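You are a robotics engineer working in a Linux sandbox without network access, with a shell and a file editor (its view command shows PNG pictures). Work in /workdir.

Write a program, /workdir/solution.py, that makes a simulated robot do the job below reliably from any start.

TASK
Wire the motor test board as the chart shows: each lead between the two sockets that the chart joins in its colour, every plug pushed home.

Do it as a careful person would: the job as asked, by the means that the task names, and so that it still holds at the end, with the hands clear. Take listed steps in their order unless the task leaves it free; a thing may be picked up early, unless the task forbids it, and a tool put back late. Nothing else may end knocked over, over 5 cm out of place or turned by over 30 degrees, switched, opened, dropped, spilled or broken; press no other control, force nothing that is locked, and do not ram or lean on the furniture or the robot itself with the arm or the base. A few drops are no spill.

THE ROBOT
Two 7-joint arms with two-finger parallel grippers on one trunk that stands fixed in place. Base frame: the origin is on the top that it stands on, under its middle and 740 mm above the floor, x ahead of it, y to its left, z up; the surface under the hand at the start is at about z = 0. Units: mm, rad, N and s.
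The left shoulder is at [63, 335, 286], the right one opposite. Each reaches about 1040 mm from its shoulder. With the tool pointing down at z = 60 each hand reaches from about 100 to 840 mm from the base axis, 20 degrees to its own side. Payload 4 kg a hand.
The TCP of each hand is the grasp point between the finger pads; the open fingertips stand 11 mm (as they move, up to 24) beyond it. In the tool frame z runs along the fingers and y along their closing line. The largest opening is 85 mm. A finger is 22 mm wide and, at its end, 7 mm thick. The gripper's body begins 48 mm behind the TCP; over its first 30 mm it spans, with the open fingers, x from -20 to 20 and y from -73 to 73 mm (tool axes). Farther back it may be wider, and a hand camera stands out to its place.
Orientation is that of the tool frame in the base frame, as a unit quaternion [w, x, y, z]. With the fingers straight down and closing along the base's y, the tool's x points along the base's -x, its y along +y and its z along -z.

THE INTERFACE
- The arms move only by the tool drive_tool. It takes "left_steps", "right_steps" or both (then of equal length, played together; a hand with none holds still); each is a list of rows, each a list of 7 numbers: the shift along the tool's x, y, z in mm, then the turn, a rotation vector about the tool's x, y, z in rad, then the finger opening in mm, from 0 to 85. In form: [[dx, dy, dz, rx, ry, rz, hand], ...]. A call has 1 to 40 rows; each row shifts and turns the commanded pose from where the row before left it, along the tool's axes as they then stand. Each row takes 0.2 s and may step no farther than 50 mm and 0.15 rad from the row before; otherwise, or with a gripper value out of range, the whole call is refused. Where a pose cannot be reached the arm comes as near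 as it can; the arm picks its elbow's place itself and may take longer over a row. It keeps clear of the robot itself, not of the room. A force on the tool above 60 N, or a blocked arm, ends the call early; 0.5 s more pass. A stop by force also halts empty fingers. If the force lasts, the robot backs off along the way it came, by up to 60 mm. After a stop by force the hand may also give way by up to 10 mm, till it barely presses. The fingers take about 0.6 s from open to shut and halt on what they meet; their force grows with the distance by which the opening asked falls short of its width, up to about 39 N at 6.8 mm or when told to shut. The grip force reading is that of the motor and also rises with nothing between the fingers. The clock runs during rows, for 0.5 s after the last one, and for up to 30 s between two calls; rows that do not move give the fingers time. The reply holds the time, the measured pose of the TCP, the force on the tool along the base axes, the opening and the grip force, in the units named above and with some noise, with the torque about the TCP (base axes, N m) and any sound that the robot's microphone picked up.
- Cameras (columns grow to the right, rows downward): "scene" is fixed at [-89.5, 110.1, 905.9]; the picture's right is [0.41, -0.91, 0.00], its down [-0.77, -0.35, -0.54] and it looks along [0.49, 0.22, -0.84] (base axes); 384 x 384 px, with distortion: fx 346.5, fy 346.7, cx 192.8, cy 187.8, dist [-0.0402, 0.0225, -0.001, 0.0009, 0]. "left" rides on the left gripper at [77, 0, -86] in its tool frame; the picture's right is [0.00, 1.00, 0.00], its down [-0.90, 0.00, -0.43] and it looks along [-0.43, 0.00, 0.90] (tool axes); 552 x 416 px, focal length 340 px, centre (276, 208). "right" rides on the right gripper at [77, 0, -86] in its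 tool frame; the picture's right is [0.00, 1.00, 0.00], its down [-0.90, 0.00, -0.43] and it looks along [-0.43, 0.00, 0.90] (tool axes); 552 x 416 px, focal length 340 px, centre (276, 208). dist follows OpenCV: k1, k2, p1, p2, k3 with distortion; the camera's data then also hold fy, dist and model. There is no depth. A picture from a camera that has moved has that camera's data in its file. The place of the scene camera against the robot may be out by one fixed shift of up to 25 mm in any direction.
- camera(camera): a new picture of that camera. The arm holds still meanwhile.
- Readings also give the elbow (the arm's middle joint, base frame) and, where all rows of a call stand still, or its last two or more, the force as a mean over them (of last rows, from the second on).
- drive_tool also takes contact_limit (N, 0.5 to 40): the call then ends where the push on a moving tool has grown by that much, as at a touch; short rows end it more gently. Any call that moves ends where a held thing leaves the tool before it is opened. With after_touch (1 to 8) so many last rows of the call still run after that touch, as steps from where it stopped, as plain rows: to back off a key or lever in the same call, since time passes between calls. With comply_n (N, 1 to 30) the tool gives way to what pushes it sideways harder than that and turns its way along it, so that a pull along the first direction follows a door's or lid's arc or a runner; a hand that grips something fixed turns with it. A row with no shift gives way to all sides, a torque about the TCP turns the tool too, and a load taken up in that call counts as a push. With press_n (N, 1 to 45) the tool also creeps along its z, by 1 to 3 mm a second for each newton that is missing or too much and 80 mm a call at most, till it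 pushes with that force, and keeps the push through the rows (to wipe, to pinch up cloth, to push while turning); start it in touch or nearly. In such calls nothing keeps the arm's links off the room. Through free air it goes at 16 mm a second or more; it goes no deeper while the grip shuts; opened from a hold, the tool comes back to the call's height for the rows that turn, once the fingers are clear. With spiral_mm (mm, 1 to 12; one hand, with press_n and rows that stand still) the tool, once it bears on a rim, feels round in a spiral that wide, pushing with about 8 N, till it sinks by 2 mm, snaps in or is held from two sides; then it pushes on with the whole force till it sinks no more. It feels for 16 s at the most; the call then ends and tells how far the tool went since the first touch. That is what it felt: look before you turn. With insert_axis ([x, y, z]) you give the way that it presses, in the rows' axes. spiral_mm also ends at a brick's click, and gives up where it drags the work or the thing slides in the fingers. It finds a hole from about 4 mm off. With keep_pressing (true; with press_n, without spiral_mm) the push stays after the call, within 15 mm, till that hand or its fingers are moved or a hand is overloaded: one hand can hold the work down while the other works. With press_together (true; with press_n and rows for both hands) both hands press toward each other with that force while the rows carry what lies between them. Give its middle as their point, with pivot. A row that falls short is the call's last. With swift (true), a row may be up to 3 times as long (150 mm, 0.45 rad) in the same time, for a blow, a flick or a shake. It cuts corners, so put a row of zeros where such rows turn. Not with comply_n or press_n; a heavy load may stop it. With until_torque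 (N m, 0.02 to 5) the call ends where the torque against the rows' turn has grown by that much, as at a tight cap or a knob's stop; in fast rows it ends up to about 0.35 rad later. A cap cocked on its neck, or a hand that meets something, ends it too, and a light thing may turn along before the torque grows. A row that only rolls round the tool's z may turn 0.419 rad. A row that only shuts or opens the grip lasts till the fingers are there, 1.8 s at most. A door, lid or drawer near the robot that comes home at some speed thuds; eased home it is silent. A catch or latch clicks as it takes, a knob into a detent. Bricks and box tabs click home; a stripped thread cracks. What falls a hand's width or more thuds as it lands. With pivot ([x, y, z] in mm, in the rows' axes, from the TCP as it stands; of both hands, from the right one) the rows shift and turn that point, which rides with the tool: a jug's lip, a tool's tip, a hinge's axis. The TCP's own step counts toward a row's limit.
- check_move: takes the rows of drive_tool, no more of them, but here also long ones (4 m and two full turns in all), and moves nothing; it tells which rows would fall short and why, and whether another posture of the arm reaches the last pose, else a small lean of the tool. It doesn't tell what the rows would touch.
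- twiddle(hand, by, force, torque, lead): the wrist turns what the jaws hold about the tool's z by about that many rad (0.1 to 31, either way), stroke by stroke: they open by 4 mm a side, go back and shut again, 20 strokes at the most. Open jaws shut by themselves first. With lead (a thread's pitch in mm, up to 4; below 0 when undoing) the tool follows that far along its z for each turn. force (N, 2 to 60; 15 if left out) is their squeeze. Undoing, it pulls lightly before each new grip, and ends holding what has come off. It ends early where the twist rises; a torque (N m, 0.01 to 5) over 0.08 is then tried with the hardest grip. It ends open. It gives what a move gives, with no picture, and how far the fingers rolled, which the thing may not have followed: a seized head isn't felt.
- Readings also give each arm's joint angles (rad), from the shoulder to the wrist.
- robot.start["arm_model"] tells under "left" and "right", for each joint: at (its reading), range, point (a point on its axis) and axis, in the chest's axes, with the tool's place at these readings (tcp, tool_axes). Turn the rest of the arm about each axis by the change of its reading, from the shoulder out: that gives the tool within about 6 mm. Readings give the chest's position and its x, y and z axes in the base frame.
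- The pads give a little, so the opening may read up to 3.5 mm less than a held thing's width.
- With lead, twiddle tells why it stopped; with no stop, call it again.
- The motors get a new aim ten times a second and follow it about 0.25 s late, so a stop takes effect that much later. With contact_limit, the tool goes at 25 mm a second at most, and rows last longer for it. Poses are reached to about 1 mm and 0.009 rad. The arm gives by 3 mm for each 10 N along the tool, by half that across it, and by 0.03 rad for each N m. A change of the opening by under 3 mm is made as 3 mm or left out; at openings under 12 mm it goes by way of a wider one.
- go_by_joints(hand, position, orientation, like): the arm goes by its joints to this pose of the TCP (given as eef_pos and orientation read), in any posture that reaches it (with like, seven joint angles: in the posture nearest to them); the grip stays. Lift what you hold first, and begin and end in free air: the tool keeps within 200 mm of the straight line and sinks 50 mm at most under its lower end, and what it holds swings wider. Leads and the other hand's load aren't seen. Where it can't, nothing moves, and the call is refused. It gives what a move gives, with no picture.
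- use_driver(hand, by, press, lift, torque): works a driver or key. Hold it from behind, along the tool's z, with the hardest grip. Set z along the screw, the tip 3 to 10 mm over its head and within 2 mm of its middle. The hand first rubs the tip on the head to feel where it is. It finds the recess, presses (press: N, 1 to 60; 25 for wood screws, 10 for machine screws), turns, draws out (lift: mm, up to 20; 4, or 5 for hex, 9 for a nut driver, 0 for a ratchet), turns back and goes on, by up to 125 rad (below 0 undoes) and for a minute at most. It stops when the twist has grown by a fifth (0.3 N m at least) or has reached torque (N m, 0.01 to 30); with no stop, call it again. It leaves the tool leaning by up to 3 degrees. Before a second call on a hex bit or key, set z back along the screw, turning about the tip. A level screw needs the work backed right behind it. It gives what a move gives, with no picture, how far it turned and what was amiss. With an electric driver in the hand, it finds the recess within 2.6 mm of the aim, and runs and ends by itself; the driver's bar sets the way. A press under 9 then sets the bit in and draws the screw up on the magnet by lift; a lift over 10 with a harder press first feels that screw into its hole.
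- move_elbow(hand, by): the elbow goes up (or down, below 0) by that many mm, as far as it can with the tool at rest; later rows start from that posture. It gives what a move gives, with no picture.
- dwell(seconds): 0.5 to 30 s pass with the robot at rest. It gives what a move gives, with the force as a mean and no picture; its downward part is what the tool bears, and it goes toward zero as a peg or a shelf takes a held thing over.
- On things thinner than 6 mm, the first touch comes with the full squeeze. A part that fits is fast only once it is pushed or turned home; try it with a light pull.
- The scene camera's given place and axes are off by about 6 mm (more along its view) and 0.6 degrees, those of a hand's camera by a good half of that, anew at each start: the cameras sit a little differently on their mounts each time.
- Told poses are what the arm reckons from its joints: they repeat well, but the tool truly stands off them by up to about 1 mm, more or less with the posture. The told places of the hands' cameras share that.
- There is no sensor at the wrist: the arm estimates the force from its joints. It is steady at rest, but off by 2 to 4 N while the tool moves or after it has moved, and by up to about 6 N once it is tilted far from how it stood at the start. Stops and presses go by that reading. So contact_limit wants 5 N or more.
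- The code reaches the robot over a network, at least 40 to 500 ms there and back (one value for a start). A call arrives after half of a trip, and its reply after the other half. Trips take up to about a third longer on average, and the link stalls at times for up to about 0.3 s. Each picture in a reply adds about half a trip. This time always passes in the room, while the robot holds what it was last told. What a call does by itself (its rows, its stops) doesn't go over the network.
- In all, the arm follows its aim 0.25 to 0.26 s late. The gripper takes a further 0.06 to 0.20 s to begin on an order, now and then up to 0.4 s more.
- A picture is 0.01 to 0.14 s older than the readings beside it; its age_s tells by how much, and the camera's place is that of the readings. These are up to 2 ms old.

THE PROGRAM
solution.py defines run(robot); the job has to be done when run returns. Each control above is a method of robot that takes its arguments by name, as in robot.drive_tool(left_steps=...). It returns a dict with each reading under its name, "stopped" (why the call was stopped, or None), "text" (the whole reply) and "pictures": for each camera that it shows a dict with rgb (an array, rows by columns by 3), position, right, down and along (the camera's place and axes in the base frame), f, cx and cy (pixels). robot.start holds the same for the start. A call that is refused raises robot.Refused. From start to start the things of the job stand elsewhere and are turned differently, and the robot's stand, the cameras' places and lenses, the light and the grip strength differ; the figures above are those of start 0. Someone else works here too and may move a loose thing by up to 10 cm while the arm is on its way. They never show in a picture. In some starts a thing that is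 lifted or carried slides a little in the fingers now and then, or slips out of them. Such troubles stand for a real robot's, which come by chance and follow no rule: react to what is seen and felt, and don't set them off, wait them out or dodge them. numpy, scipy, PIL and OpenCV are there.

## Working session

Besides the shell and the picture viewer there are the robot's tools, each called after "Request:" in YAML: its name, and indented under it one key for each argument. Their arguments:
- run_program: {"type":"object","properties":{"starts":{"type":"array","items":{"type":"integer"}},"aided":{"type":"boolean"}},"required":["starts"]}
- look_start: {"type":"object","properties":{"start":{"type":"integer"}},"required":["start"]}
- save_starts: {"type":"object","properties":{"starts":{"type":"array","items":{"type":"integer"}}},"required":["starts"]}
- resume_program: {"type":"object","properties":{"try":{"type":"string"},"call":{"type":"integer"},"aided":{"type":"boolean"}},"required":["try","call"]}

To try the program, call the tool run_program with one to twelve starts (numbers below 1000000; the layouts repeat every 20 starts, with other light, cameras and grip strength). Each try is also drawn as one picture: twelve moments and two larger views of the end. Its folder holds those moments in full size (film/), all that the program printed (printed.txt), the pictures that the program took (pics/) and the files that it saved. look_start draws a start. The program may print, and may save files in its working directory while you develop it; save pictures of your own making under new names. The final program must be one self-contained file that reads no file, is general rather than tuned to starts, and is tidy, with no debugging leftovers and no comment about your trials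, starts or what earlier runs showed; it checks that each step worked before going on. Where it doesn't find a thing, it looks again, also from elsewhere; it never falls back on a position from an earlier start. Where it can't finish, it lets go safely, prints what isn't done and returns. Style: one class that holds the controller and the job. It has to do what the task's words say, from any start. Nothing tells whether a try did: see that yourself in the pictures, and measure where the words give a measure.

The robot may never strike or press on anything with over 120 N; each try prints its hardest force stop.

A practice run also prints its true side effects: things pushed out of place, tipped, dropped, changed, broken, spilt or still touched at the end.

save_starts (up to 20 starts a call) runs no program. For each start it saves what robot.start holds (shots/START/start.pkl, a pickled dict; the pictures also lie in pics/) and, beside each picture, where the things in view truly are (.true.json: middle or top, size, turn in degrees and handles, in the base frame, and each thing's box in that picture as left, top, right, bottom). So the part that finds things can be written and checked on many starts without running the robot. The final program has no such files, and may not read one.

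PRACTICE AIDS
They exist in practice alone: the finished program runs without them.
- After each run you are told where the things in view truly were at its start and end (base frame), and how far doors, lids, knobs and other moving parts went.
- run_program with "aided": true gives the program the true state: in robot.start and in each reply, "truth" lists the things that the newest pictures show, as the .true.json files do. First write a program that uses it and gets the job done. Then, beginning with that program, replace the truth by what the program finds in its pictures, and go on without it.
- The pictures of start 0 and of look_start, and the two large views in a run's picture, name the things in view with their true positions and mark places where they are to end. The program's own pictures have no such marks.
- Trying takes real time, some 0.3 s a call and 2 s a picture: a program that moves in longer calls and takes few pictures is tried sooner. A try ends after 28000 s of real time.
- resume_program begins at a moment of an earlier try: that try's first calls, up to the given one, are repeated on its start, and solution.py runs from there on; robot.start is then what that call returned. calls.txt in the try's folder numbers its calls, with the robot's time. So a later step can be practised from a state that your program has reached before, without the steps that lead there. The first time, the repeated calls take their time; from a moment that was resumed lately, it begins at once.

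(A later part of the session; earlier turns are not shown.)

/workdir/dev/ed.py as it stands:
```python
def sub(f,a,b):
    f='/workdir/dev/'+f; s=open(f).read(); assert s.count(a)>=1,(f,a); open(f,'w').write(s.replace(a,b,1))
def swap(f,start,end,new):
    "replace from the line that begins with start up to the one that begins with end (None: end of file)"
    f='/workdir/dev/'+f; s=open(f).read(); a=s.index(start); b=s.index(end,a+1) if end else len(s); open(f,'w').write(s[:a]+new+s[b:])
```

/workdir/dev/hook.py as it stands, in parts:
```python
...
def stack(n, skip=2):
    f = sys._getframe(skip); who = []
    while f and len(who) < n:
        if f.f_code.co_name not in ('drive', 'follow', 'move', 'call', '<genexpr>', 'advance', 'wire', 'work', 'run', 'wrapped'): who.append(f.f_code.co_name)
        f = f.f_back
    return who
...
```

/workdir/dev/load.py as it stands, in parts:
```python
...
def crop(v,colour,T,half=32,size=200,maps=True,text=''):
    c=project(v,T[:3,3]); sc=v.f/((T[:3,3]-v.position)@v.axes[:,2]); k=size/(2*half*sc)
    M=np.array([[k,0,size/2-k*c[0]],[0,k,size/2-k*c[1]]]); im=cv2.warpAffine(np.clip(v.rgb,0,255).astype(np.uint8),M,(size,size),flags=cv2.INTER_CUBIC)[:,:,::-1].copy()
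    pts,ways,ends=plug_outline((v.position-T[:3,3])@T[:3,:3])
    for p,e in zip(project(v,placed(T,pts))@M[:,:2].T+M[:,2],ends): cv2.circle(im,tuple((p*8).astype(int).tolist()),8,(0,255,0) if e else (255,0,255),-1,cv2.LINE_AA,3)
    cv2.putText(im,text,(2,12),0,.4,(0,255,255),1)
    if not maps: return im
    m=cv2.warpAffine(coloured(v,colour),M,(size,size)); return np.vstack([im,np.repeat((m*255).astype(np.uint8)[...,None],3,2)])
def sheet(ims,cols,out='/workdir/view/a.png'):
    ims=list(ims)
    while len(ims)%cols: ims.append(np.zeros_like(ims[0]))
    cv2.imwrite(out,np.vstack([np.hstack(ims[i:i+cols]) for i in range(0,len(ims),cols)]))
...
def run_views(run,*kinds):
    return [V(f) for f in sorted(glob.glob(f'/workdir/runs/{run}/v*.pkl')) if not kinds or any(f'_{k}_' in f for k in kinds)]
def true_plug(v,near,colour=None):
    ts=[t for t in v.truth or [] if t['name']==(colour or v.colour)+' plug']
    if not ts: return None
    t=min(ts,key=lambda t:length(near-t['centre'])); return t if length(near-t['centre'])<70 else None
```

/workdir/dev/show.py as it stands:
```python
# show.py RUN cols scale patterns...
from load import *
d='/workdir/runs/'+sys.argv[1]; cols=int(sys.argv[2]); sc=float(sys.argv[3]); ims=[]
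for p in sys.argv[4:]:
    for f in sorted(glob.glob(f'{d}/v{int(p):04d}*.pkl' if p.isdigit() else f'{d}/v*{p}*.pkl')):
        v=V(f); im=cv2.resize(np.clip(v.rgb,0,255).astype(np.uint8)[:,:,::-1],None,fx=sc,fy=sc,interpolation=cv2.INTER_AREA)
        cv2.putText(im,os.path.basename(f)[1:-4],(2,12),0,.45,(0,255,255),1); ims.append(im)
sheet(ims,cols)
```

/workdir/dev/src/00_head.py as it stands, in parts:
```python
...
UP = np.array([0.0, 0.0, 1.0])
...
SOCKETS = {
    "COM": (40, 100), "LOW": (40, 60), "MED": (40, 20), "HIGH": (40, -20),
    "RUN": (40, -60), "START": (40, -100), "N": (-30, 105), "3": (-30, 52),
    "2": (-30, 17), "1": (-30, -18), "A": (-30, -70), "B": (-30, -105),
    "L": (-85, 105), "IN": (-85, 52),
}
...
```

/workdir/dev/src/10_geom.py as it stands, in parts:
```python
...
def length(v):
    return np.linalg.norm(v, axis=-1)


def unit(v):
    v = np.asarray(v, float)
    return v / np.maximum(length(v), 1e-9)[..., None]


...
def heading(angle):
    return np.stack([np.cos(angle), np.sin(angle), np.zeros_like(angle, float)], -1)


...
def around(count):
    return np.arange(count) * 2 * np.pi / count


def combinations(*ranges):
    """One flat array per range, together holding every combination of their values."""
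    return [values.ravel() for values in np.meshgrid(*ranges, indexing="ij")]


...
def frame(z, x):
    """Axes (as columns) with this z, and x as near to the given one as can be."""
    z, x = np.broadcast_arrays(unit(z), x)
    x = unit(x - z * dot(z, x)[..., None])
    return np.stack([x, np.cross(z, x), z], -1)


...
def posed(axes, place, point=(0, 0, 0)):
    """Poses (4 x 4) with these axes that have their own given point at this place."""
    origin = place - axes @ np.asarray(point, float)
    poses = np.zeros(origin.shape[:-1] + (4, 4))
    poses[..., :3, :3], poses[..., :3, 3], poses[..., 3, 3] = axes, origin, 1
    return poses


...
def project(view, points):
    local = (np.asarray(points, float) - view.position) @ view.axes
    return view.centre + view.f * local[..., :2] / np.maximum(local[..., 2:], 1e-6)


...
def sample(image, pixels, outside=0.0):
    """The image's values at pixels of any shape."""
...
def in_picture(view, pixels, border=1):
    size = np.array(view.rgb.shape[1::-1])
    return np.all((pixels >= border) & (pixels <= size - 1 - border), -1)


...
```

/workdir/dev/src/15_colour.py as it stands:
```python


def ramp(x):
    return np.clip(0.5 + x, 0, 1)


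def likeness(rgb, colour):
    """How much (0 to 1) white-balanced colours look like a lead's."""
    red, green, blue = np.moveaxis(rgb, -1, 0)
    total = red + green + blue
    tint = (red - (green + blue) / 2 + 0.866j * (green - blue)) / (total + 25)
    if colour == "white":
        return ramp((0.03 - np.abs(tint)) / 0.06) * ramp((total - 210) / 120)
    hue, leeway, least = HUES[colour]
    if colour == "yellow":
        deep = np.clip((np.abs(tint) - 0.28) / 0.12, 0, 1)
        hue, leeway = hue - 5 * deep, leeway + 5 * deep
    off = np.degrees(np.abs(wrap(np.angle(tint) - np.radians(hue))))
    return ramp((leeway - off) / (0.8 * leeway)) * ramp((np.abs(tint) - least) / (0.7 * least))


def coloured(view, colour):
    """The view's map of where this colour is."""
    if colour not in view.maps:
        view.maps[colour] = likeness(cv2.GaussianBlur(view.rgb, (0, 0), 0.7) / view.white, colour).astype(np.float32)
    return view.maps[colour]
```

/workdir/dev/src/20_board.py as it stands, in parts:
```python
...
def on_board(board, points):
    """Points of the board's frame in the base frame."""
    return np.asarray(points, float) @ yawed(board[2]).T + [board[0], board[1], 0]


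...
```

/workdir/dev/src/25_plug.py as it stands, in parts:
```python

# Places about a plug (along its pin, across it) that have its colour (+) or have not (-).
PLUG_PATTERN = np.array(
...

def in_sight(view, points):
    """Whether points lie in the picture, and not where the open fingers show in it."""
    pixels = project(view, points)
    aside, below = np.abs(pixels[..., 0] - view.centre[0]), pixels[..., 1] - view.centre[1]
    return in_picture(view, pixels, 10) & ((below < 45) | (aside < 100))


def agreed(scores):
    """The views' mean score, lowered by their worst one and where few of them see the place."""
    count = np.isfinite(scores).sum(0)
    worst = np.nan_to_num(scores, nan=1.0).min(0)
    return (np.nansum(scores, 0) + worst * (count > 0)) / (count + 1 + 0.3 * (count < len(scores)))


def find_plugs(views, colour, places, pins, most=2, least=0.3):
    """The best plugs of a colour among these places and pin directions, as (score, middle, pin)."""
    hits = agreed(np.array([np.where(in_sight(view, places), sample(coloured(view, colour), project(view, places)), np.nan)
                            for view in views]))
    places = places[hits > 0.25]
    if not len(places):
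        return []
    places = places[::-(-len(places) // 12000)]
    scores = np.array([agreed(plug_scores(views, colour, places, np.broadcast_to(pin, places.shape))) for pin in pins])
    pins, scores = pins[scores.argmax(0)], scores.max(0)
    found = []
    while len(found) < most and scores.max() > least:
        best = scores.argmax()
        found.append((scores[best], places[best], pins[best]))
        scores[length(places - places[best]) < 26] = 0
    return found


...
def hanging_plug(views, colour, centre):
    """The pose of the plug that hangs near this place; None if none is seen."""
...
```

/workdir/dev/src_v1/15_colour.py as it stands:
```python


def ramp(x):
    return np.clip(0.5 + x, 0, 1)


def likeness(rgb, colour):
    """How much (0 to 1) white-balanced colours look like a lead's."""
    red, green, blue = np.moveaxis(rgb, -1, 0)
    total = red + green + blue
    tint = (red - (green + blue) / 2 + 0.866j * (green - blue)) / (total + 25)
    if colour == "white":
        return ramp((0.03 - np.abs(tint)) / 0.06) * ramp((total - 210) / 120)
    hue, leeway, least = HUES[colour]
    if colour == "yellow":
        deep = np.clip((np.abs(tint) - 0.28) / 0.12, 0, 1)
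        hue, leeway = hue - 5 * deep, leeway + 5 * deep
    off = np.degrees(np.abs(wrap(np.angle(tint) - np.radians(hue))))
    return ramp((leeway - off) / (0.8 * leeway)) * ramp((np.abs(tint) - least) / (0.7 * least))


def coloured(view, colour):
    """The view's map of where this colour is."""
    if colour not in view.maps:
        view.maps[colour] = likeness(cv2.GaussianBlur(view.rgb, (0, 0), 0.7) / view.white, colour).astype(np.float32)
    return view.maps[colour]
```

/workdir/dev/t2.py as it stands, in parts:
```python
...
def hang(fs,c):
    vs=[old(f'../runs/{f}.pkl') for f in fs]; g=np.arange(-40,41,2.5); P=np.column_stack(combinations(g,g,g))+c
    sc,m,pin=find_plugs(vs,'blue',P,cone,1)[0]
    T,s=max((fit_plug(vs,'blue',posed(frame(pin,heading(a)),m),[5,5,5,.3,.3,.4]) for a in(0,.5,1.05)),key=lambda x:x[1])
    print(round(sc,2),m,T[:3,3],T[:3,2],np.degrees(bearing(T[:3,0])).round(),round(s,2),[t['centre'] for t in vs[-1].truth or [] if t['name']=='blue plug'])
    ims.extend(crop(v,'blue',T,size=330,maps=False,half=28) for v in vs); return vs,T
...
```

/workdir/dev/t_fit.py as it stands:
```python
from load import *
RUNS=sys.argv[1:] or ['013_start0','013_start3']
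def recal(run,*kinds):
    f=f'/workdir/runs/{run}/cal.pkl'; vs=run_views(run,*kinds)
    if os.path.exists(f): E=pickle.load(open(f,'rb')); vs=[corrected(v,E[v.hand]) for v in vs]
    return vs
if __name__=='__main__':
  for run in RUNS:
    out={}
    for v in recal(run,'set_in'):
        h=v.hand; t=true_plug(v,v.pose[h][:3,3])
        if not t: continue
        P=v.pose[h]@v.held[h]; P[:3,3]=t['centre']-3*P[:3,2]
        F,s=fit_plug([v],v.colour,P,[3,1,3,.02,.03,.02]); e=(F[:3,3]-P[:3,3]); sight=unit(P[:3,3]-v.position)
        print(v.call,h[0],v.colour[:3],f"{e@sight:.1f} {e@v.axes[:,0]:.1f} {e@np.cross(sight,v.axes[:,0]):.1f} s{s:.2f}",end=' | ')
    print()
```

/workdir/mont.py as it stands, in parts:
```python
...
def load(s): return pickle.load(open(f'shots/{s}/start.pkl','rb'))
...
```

```bash
cd /workdir/dev; export OMP_NUM_THREADS=1; python - <<'E'
from ed import *
sub('src/15_colour.py','''        return ramp((0.03 - np.abs(tint)) / 0.06) * ramp((total - 210) / 120)
''','''        tint = tint * np.exp(-1j * WOOD_HUE)
        off = np.abs(tint - np.clip(tint.real, 0, 0.085))
        return ramp((0.035 - off) / 0.04) * ramp((total - 130) / 120)
''')
sub('src/00_head.py',"CREAM = ","WOOD_HUE = np.radians(35)\nCREAM = ")
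swap('src/25_plug.py',"# Places about a plug","def in_sight(",'''# Places (along a plug's pin, across it) on its body and collar, and beside the one with the given number.
ON_PLUG = np.array([*itertools.product((-10, -3.5, 3.5, 10), (-3, 3)), (-18, 0)])
BY_PLUG = np.array([*itertools.product((-10, -3.5, 3.5, 10), (-11.5, 11.5)), (-22, -8), (-22, 8), (21, -4.5), (21, 4.5), (21, 0)])
BY_WHICH = [*range(8), 0, 1, 6, 7, 6]


def plug_scores(views, colour, middles, pins):
    """How well plugs with these middles and pin directions match each view; nan outside it.
    A plug has its lead's colour, is even along its length and stands out from all round it."""
    scores = []
    for view in views:
        across = unit(np.cross(pins, middles - view.position))
        middle = project(view, middles)
        steps = np.stack([project(view, middles + way) - middle for way in (pins, across)], 1)
        on, by = (middle[:, None] + pattern @ steps for pattern in (ON_PLUG, BY_PLUG))
        inside, outside = (sample(shaded(view), pixels) for pixels in (on, by))
        uneven = length(inside[:, 2:8] - inside[:, :6]).mean(1, keepdims=True)
        contrast = length(inside[:, BY_WHICH] - outside)
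        contrast = contrast / (contrast + 2 * uneven + 0.6)
        own, others = (sample(coloured(view, colour), pixels) for pixels in (on, by))
        contrast *= 1 - (0.15 if colour == "white" else 0.6) * others
        score = (contrast.mean(1) + contrast[:, :8].min(1) / 3 + contrast[:, 10:].min(1) / 3) * own.mean(1) / 1.4
        scores.append(np.where(in_sight(view, middles), score, np.nan))
    return np.array(scores)


''')
swap('src/25_plug.py',"    if not len(places):","    found = []",'''    for some, kept in ((pins[::3], 2500), (pins, 0)):
        if not len(places):
            return []
        scores = np.array([agreed(plug_scores(views, colour, places, np.broadcast_to(pin, places.shape))) for pin in some])
        if kept:
            places = places[np.argsort(-scores.max(0))[:kept]]
    pins, scores = pins[scores.argmax(0)], scores.max(0)
''')
sub('src/15_colour.py',"def coloured(",'''def shaded(view):
    """The view's colours on a scale on which shade lessens differences but little."""
    if "shades" not in view.maps:
        roots = np.sqrt(cv2.GaussianBlur(view.rgb, (0, 0), 0.8) + 4)
        view.maps["shades"] = 2 * roots - 1.3 * roots.mean(-1, keepdims=True)
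    return view.maps["shades"]


def coloured(''')
E
cat > t_hang.py <<'E'
from t_fit import *
import collections
ims=[]; S=collections.defaultdict(list)
for run in RUNS:
  vs=recal(run,'watch','take')
  for i,(a,b) in enumerate(zip(vs,vs[1:])):
    if not ('watch' in a.name and 'watch' in b.name and a.hand==b.hand) or os.environ.get('C',a.colour)!=a.colour: continue
    last='take' in vs[min(i+2,len(vs)-1)].name
    if not last and not os.environ.get('ALL'): continue
    cen=a.plan.hang[a.hand][0]; t=true_plug(b,cen); t0=time.time()
    span=np.arange(-84,85,4); places=cen+np.column_stack(combinations(span,span,np.arange(-52,61,4)))
    tilt,way=combinations(np.radians([15,30,45]),around(10)); pins=np.vstack([-UP,heading(way)*np.sin(tilt)[:,None]-UP*np.cos(tilt)[:,None]])
    f=find_plugs([a,b],a.colour,places,pins,most=2,least=0)
    F=hanging_plug([a,b],a.colour,cen)
    o=f"{b.call}{a.colour[:3]} "+'/'.join(f'{x[0]:.2f}' for x in f)
    if F is None: o+=' NONE'
    elif t: o+=f" e{length(F[:3,3]+3*F[:3,2]-t['centre']):.1f} t{np.degrees(np.arccos(-F[2,2])):.0f}/{t['tilt']}"
    print(o,end=' | ',flush=True)
    if os.environ.get('C') and f: ims+=[crop(v,a.colour,posed(frame(f[0][2],np.eye(3)[0]),f[0][1]) if F is None else F,40,150,text=str(b.call)) for v in (a,b)]
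  print(f'{time.time()-t0:.1f}s')
if ims: sheet(ims,8)
E
python t_hang.py 013_start0 & python t_hang.py 013_start3 > /tmp/b.txt; wait; cat /tmp/b.txt
```

```text
51red 1.03/0.40 e1.1 t3/1 | 70red 1.04/0.47 e2.2 t1/0 | 119yel 1.03/0.37 e0.8 t3/1 | 136yel 1.01/0.35 e2.9 t7/7 | 165yel 0.68/0.33 e0.9 t21/21 | 231pur 0.91/0.31 | 252pur 0.26/0.21 NONE | 274pur 0.22/0.21 NONE | 337whi 0.93/0.70 e1.0 t4/2 | 360whi 0.87/0.64 e0.7 t1/1 | 413gre 0.70/0.29 | 434gre 1.01/0.35 | 485blu 1.07/0.36 e0.7 t3/2 | 504blu 1.08/0.37 e1.0 t1/2 | 561bro 0.89/0.51 e1.3 t3/2 | 580bro 0.89/0.40 e0.6 t1/2 | 1.0s
51red 1.04/0.38 e1.2 t3/2 | 70red 1.05/0.38 e3.3 t7/5 | 90red 1.07/0.41 e2.0 t5/4 | 168yel 1.00/0.36 e1.5 t3/2 | 186yel 1.06/0.36 e0.7 t2/2 | 202yel 1.05/0.38 e3.0 t3/2 | 220yel 0.43/0.28 NONE | 273pur 0.68/0.33 | 296pur 0.33/0.24 NONE | 367whi 0.80/0.77 e1.2 t3/2 | 386whi 0.83/0.66 e1.7 t9/7 | 1.8s
```

```bash
cd /workdir/dev; python show.py 013_start0 4 0.55 250 252 272 274; cp ../view/a.png /tmp/1.png; python show.py 013_start3 4 0.55 218 220 294 296;  python -c "
import cv2,numpy as np; cv2.imwrite('/workdir/view/a.png',np.vstack([cv2.imread('/tmp/1.png'),cv2.imread('/workdir/view/a.png')]))"; grep -A1 '^\(252\|274\) pic' ../runs/013_start0/log.txt | grep hang;  grep -A1 '^\(220\|296\) pic' ../runs/013_start3/log.txt | grep hang
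```

```text
   no hanging plug
   no hanging plug
   hang [9.2 6.  0.8] sup0.00 at [290.2  76.8 210.8] pin [-22.2 -17.9 -49.7] ERR [0.  0.8 1.2] tilt 30/29
   hang [-4.  -2.5  7.4] sup0.00 at [ 397.8 -131.2  217.4] pin [-10.5  45.1 -33.7]
```

View /workdir/view/a.png

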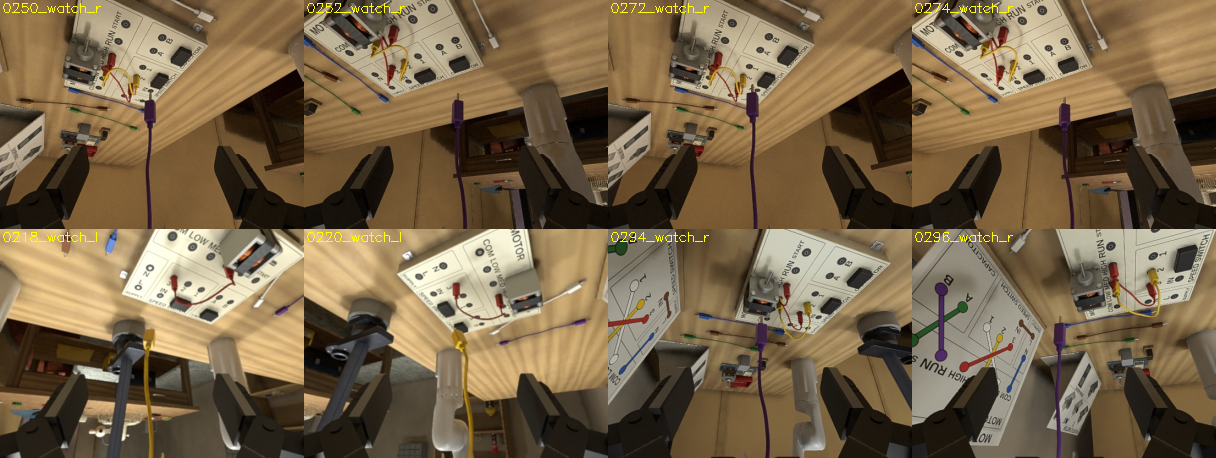

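```bash
cd /workdir/dev; export OMP_NUM_THREADS=1; python - <<'E'
from ed import *
sub('src/15_colour.py','''        tint = tint * np.exp(-1j * WOOD_HUE)
        off = np.abs(tint - np.clip(tint.real, 0, 0.085))
        return ramp((0.035 - off) / 0.04) * ramp((total - 130) / 120)
''','''        return ramp((0.042 - np.abs(tint)) / 0.04) * ramp((total - 130) / 120)
''')
sub('src/00_head.py',"WOOD_HUE = np.radians(35)\n","WARM = np.array([1.12, 1.0, 0.84])      # the light that the table throws back\n")
sub('src/15_colour.py',"        view.maps[colour] = likeness(cv2.GaussianBlur(view.rgb, (0, 0), 0.7) / view.white, colour).astype(np.float32)",
"""        rgb = cv2.GaussianBlur(view.rgb, (0, 0), 0.7) / view.white
        likes = [likeness(rgb / WARM ** warmth, colour) for warmth in (0, 0.5, 1)]
        view.maps[colour] = np.max(likes, 0).astype(np.float32)""")
E
python - <<'E'
from t_fit import *
for run,c,p in (('013_start0',250,(150,112)),('013_start0',252,(155,112)),('013_start3',296,(147,107)),('013_start3',218,(149,110)),('013_start3',220,(157,108))):
    v=[v for v in run_views(run,'watch') if v.call==c][0]; x=sample(cv2.GaussianBlur(v.rgb,(0,0),1.5)/v.white,np.array(p)/.55)
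    t=(x[0]-(x[1]+x[2])/2+.866j*(x[1]-x[2]))/(x.sum()+25); print(c,x,round(np.degrees(np.angle(t))),round(abs(t),2))
E
python t_hang.py 013_start0 & python t_hang.py 013_start3 > /tmp/b.txt; wait; cat /tmp/b.txt
```

```text
250 [49.06 24.87 51.31] -64 0.17
252 [42.96 22.61 44.33] -63 0.16
296 [57.75 29.91 57.93] -60 0.16
218 [139.99 101.36  31.2 ] 39 0.32
220 [145.06 108.71  43.58] 39 0.28
51red 1.03/0.40 e1.1 t3/1 | 70red 1.04/0.49 e2.2 t1/0 | 119yel 1.04/0.42 e0.8 t3/1 | 136yel 1.01/0.36 e2.9 t7/7 | 165yel 0.85/0.34 e0.9 t21/21 | 231pur 1.05/0.36 | 252pur 1.06/0.36 | 274pur 0.72/0.36 | 337whi 0.94/0.70 e1.0 t4/2 | 360whi 0.88/0.64 e0.7 t1/1 | 413gre 0.97/0.35 | 434gre 1.02/0.35 | 485blu 1.07/0.36 e0.7 t2/2 | 504blu 1.08/0.37 e1.0 t1/2 | 561bro 0.89/0.52 e1.3 t3/2 | 580bro 0.89/0.40 e0.6 t1/2 | 1.0s
51red 1.04/0.45 e1.2 t3/2 | 70red 1.05/0.38 e3.3 t8/5 | 90red 1.07/0.42 e2.0 t5/4 | 168yel 1.00/0.38 e1.5 t3/2 | 186yel 1.06/0.36 e0.8 t2/2 | 202yel 1.05/0.40 e3.0 t3/2 | 220yel 0.76/0.31 e0.9 t28/29 | 273pur 1.06/0.36 | 296pur 1.00/0.43 | 367whi 0.80/0.78 e1.2 t3/2 | 386whi 0.83/0.65 e1.7 t9/7 | 1.7s
```

```bash
cd /workdir/dev; export OMP_NUM_THREADS=1; python t_fit.py; cat > trace.py <<'E'
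from load import *
for run in sys.argv[1:]:
    last={}; print(run)
    for v in run_views(run):
        for s in v.plugged:
            p=on_board(v.board,[*SOCKETS[s],41])
            for t in v.truth or []:
                if t['name'].endswith('plug') and length((t['centre']-p)[:2])<5 and t['centre'][2]<70:
                    z=(t['centre'][2],t['tilt']>2)
                    if last.get(s,(41,False))!=z: print(f"  {v.call} {v.name.split('_',2)[-1][:-4]} {s} z{z[0]} tilt{t['tilt']}",end=';')
                    last[s]=z
    print()
E
python trace.py 013_start0 013_start3; sed -n '/^== 303/,/^== 337/p' ../runs/013_start3/log.txt | grep 't=' | sed 's/TXT.*sank/sank/; s/STOP.*//' | cut -c1-150
```

```text
81 r red 0.6 -0.6 0.4 s0.57 | 92 l red -0.3 -0.8 -0.1 s0.46 | 147 r yel 1.5 -0.7 -0.6 s0.56 | 176 r yel 1.4 -0.5 0.2 s0.59 | 193 l yel 0.9 0.0 -0.1 s0.43 | 371 r whi 0.3 -0.3 -0.4 s0.36 | 386 l whi 0.1 0.3 -0.1 s0.36 | 515 r blu -0.6 -0.8 0.1 s0.50 | 530 l blu 1.1 -0.3 -0.3 s0.51 | 591 r bro 0.8 -0.7 -0.1 s0.39 | 604 l bro 2.2 0.2 0.2 s0.52 | 
101 r red 0.3 0.2 0.4 s0.65 | 118 l red 1.0 0.8 0.6 s0.45 | 125 l red -0.9 0.8 0.6 s0.43 | 231 r yel -0.1 -0.7 -0.3 s0.36 | 244 l yel 2.0 0.3 0.1 s0.55 | 
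013_start0

013_start3
  244 set_in_l MED z45.0 tilt1;
304 t=582  carry<plug_first l=10 r=10 | [ 255.1 -143.6  121.4] F[ 0.1 -2.  -1.4] w12.0 | [ 276.2 -261.7  204.9] F[ 0.1 -1.1  0.3] w12.0
305 t=585  plug_first<<module> l=6 r=6 | [ 258.  -139.1   83.6] F[ 1.2 -1.4 -0.8] w12.0 | [ 277.5 -262.6  145.4] F[ 0.  -1.3  0.9] w12.0
306 t=588 move_elbow raise_elbows<insert hand=left by=34.07861161320102 | [ 258.1 -139.1   83.6] F[ 0.8 -2.2 -0.3] w12.0
307 t=589  hover<set_in l=1 | [ 258.1 -140.1   81.2] F[ 0.6 -0.6 -0.1] w12.0
309 t=590  hover<set_in l=1 | [ 257.8 -140.3   82.1] F[-1.2 -1.3 -1.1] w12.0
310 t=593  set_in<insert l=7 contact_limit=6 | [ 257.6 -140.2   74. ] F[ 0.7 -1.  -1.2] w12.0 
311 t=594  set_in<insert l=1 | [ 257.1 -140.4   78.2] F[ 1.  -2.1 -1.4] w12.0
312 t=594  hover<set_in l=1 | [ 256.8 -142.3   80.3] F[ 0.4 -0.1 -1.5] w12.0
313 t=596  set_in<insert l=7 contact_limit=6 | [ 256.9 -142.4   74.1] F[ 0.4 -1.3 -0.6] w12.0 
314 t=601  press<set_in l=6 press_n=15 spiral_mm=6 | [ 255.8 -144.1   59.9] F[-0.3 -1.   0. ] w12.0 
315 t=603  press<insert l=6 press_n=22 | [ 256.  -143.9   59.7] F[-1.2  5.  21.8] w12.0
317 t=605  press<insert l=6 press_n=32 | [ 256.  -143.8   59.5] F[-1.9  8.  32. ] w12.0
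319 t=607  grip<insert l=1 | [ 255.9 -143.7   59.7] F[-0.1 -0.2 -0.6] w18.7
320 t=610  withdraw<insert l=10 | [285.5 -66.4 168.8] F[ 0.5 -1.5 -1.9] w18.7
321 t=611  withdraw<insert l=1 | [285.8 -65.2 184. ] F[-0.8 -0.7 -2.5] w18.7
322 t=616  travel<rest l=20 | [298.  577.5 353.7] F[ 0.6 -0.2 -1.7] w18.7
323 t=620  plug_second<<module> r=21 | [ 326.2 -122.2   84.4] F[ 0.8 -1.   0.5] w12.0
324 t=621  hover<set_in r=1 | [ 327.4 -120.9   83. ] F[ 1.  -1.2  0. ] w12.0
326 t=623  hover<set_in r=1 | [ 326.4 -122.4   82.6] F[ 0.7 -0.5 -0.6] w12.0
327 t=625  set_in<insert r=7 contact_limit=6 | [ 326.3 -122.2   70.5] F[ 0.6 -0.6 -0.5] w12.0
328 t=627  press<insert r=6 press_n=22 | [ 325.9 -120.1   56.4] F[-2.2  1.6 22. ] w12.0
330 t=629  press<insert r=6 press_n=32 | [ 325.9 -120.2   56.4] F[-3.   0.4 30. ] w12.0
332 t=631  press<insert r=6 press_n=42 | [ 325.9 -120.3   56.3] F[-4.3 -1.3 43. ] w12.0
334 t=634  grip<insert r=1 | [ 325.6 -120.8   56.2] F[ 0.2 -0.2  0.5] w18.7
335 t=636  withdraw<insert r=10 | [ 352.1 -196.6  168.3] F[-0.6 -0.4 -0.2] w18.7
336 t=637  withdraw<insert r=1 | [ 351.8 -196.7  183.2] F[-0.2 -0.5 -1.1] w18.7
337 t=641  travel<rest r=16 | [ 256.2 -681.4  353.7] F[ 0.2 -0.5  0. ] w18.7
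```

```bash
cd /workdir/dev; sed -n '/^== 227/,/^245/p' ../runs/013_start3/log.txt | grep 't=\|proud' | sed 's/TXT.*sank/sank/; s/STOP.*//' | cut -c1-170; python show.py 013_start3 3 0.7 235 237 244; ls ../runs/013_start3/film | head -20; python - <<'E'
import pickle
S=pickle.load(open('/workdir/runs/013_start3/states.pkl','rb'))
for n in (227,240): print(n,[(t['name'],t['centre']) for t in S['now',n]['truth'] if 'yellow' in t['name'] or 'red' in t['name']])
E
```

```text
228 t=441  carry<plug_first l=11 r=11 | [427.6 -32.7 207.6] F[ 0.1  0.  -1.9] w12.0 | [311.5 -23.7 121.4] F[-1.9  0.8  1.8] w12.0
229 t=443  plug_first<<module> r=6 l=6 | [427.1 -31.7 147. ] F[ 0.  -0.9  0.3] w12.0 | [309.8 -19.1  82.8] F[-2.1 -0.3  0.9] w12.0
230 t=444  hover<set_in r=1 | [310.4 -20.   82. ] F[-2.2 -0.9  0.9] w12.0
232 t=445  hover<set_in r=1 | [313.3 -22.3  80. ] F[-2.1 -1.   0.9] w12.0
233 t=447  set_in<insert r=7 contact_limit=6 | [313.3 -22.8  69.4] F[-0.2 -1.2  2.8] w12.0
234 t=449  press<insert r=6 press_n=22 | [313.1 -22.1  62.4] F[-4.  -1.4 21. ] w12.0
   proud 2.2 sup0.31 at [321.5 -30.6  46.2] pin [ -0.3  -0.3 -57.3] ERR [-0.5 -0.6  0.2] tilt 0/2
236 t=451  press<insert r=6 press_n=32 | [313.  -22.   60.3] F[-5.2 -3.1 31.7] w12.0 TXT heard: snap
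   proud 0.3 sup0.32 at [321.4 -30.7  44.4] pin [  0.    0.2 -57.3] ERR [-0.6 -0.7  0.4] tilt 0/2
238 t=454  grip<insert r=1 | [312.8 -21.8  63. ] F[-2.6  0.7 -0.1] w18.7
239 t=455  withdraw<insert r=4 | [286.6  -0.8  97.5] F[-3.1 -1.   1.6] w19.2
240 t=456  withdraw<insert r=1 | [288.1  -0.3 112.1] F[-2.3  0.3  0.3] w19.2
241 t=466  travel<rest r=35 | [  57.4 -734.6  356.8] F[-1.  -0.2 -0.7] w19.2
242 t=473  plug_second<<module> l=28 | [249.3 -45.7  84.4] F[-1.5  0.4 -1. ] w12.0
243 t=474  hover<set_in l=1 | [249.2 -44.9  81.3] F[-0.4 -0.5 -1.4] w12.0
245 t=475  hover<set_in l=1 | [249.6 -47.5  82.4] F[-0.4 -0.5 -1.5] w12.0
00_0s.png
01_33s.png
02_61s.png
03_106s.png
04_136s.png
05_170s.png
06_215s.png
07_280s.png
08_349s.png
09_491s.png
10_616s.png
11_753s.png
227 [('yellow lead', [289.0, 66.0, 359.0]), ('yellow plug', [238.0, 28.0, 299.0]), ('yellow plug', [322.0, 112.0, 297.0]), ('red lead', [298.0, -25.0, 100.0]), ('red plug', [322.0, -70.0, 41.0]), ('red plug', [252.0, 2.0, 41.0])]
240 [('yellow lead', [355.0, -26.0, 140.0]), ('yellow plug', [322.0, -30.0, 45.0]), ('yellow plug', [421.0, -29.0, 123.0]), ('red lead', [302.0, -27.0, 59.0]), ('red plug', [322.0, -69.0, 41.0]), ('red plug', [252.0, 2.0, 41.0])]
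```

View /workdir/view/a.png

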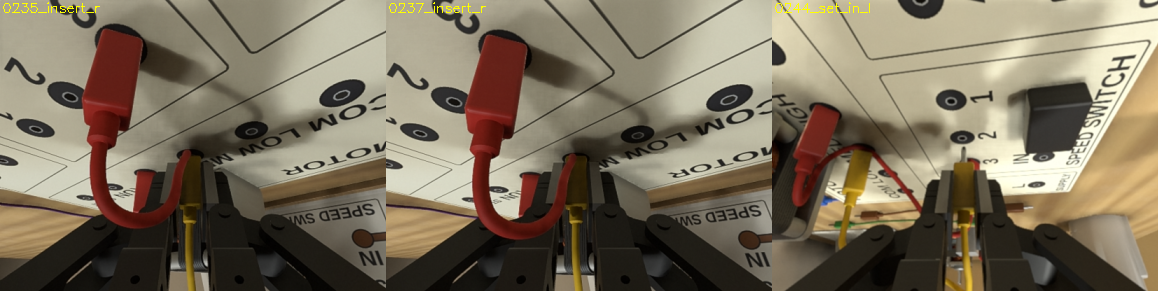

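```bash
cd /workdir/dev; export OMP_NUM_THREADS=1; python - <<'E'
from t_fit import *
ims=[]
for v in recal('013_start0','watch'):
    if v.call not in (117,229,335,411,483,559,578,502): continue
    T=posed(np.eye(3),on_board(v.board,[-10,0,70])); c=project(v,T[:3,3]); sc=v.f/((T[:3,3]-v.position)@v.axes[:,2]); size=400;k=size/(300*sc)
    if not in_picture(v,c): continue
    M=np.array([[-k,0,size/2+k*c[0]],[0,-k,size/2+k*c[1]]]); im=cv2.warpAffine((255*(v.rgb/255)**.7).astype(np.uint8),M,(size,size),flags=cv2.INTER_CUBIC)[:,:,::-1].copy()
    CH=dict(blue=['COM','N'],white=['LOW','1'],yellow=['MED','2'],red=['HIGH','3'],purple=['RUN','B'],green=['START','A'],brown=['L','IN'])
    for a,b in CH.values():
        if a in v.plugged:
            m=np.mean([SOCKETS[a],SOCKETS[b]],0)
            for z in (100,120,140): p=project(v,on_board(v.board,[*m,z]))@M[:,:2].T+M[:,2]; cv2.circle(im,tuple(p.astype(int).tolist()),2,(255,255,0),-1)
    cv2.putText(im,str(v.call),(2,12),0,.45,(0,255,255),1); ims.append(im)
sheet(ims[:6],3)
E
```

```text
(no output)
```

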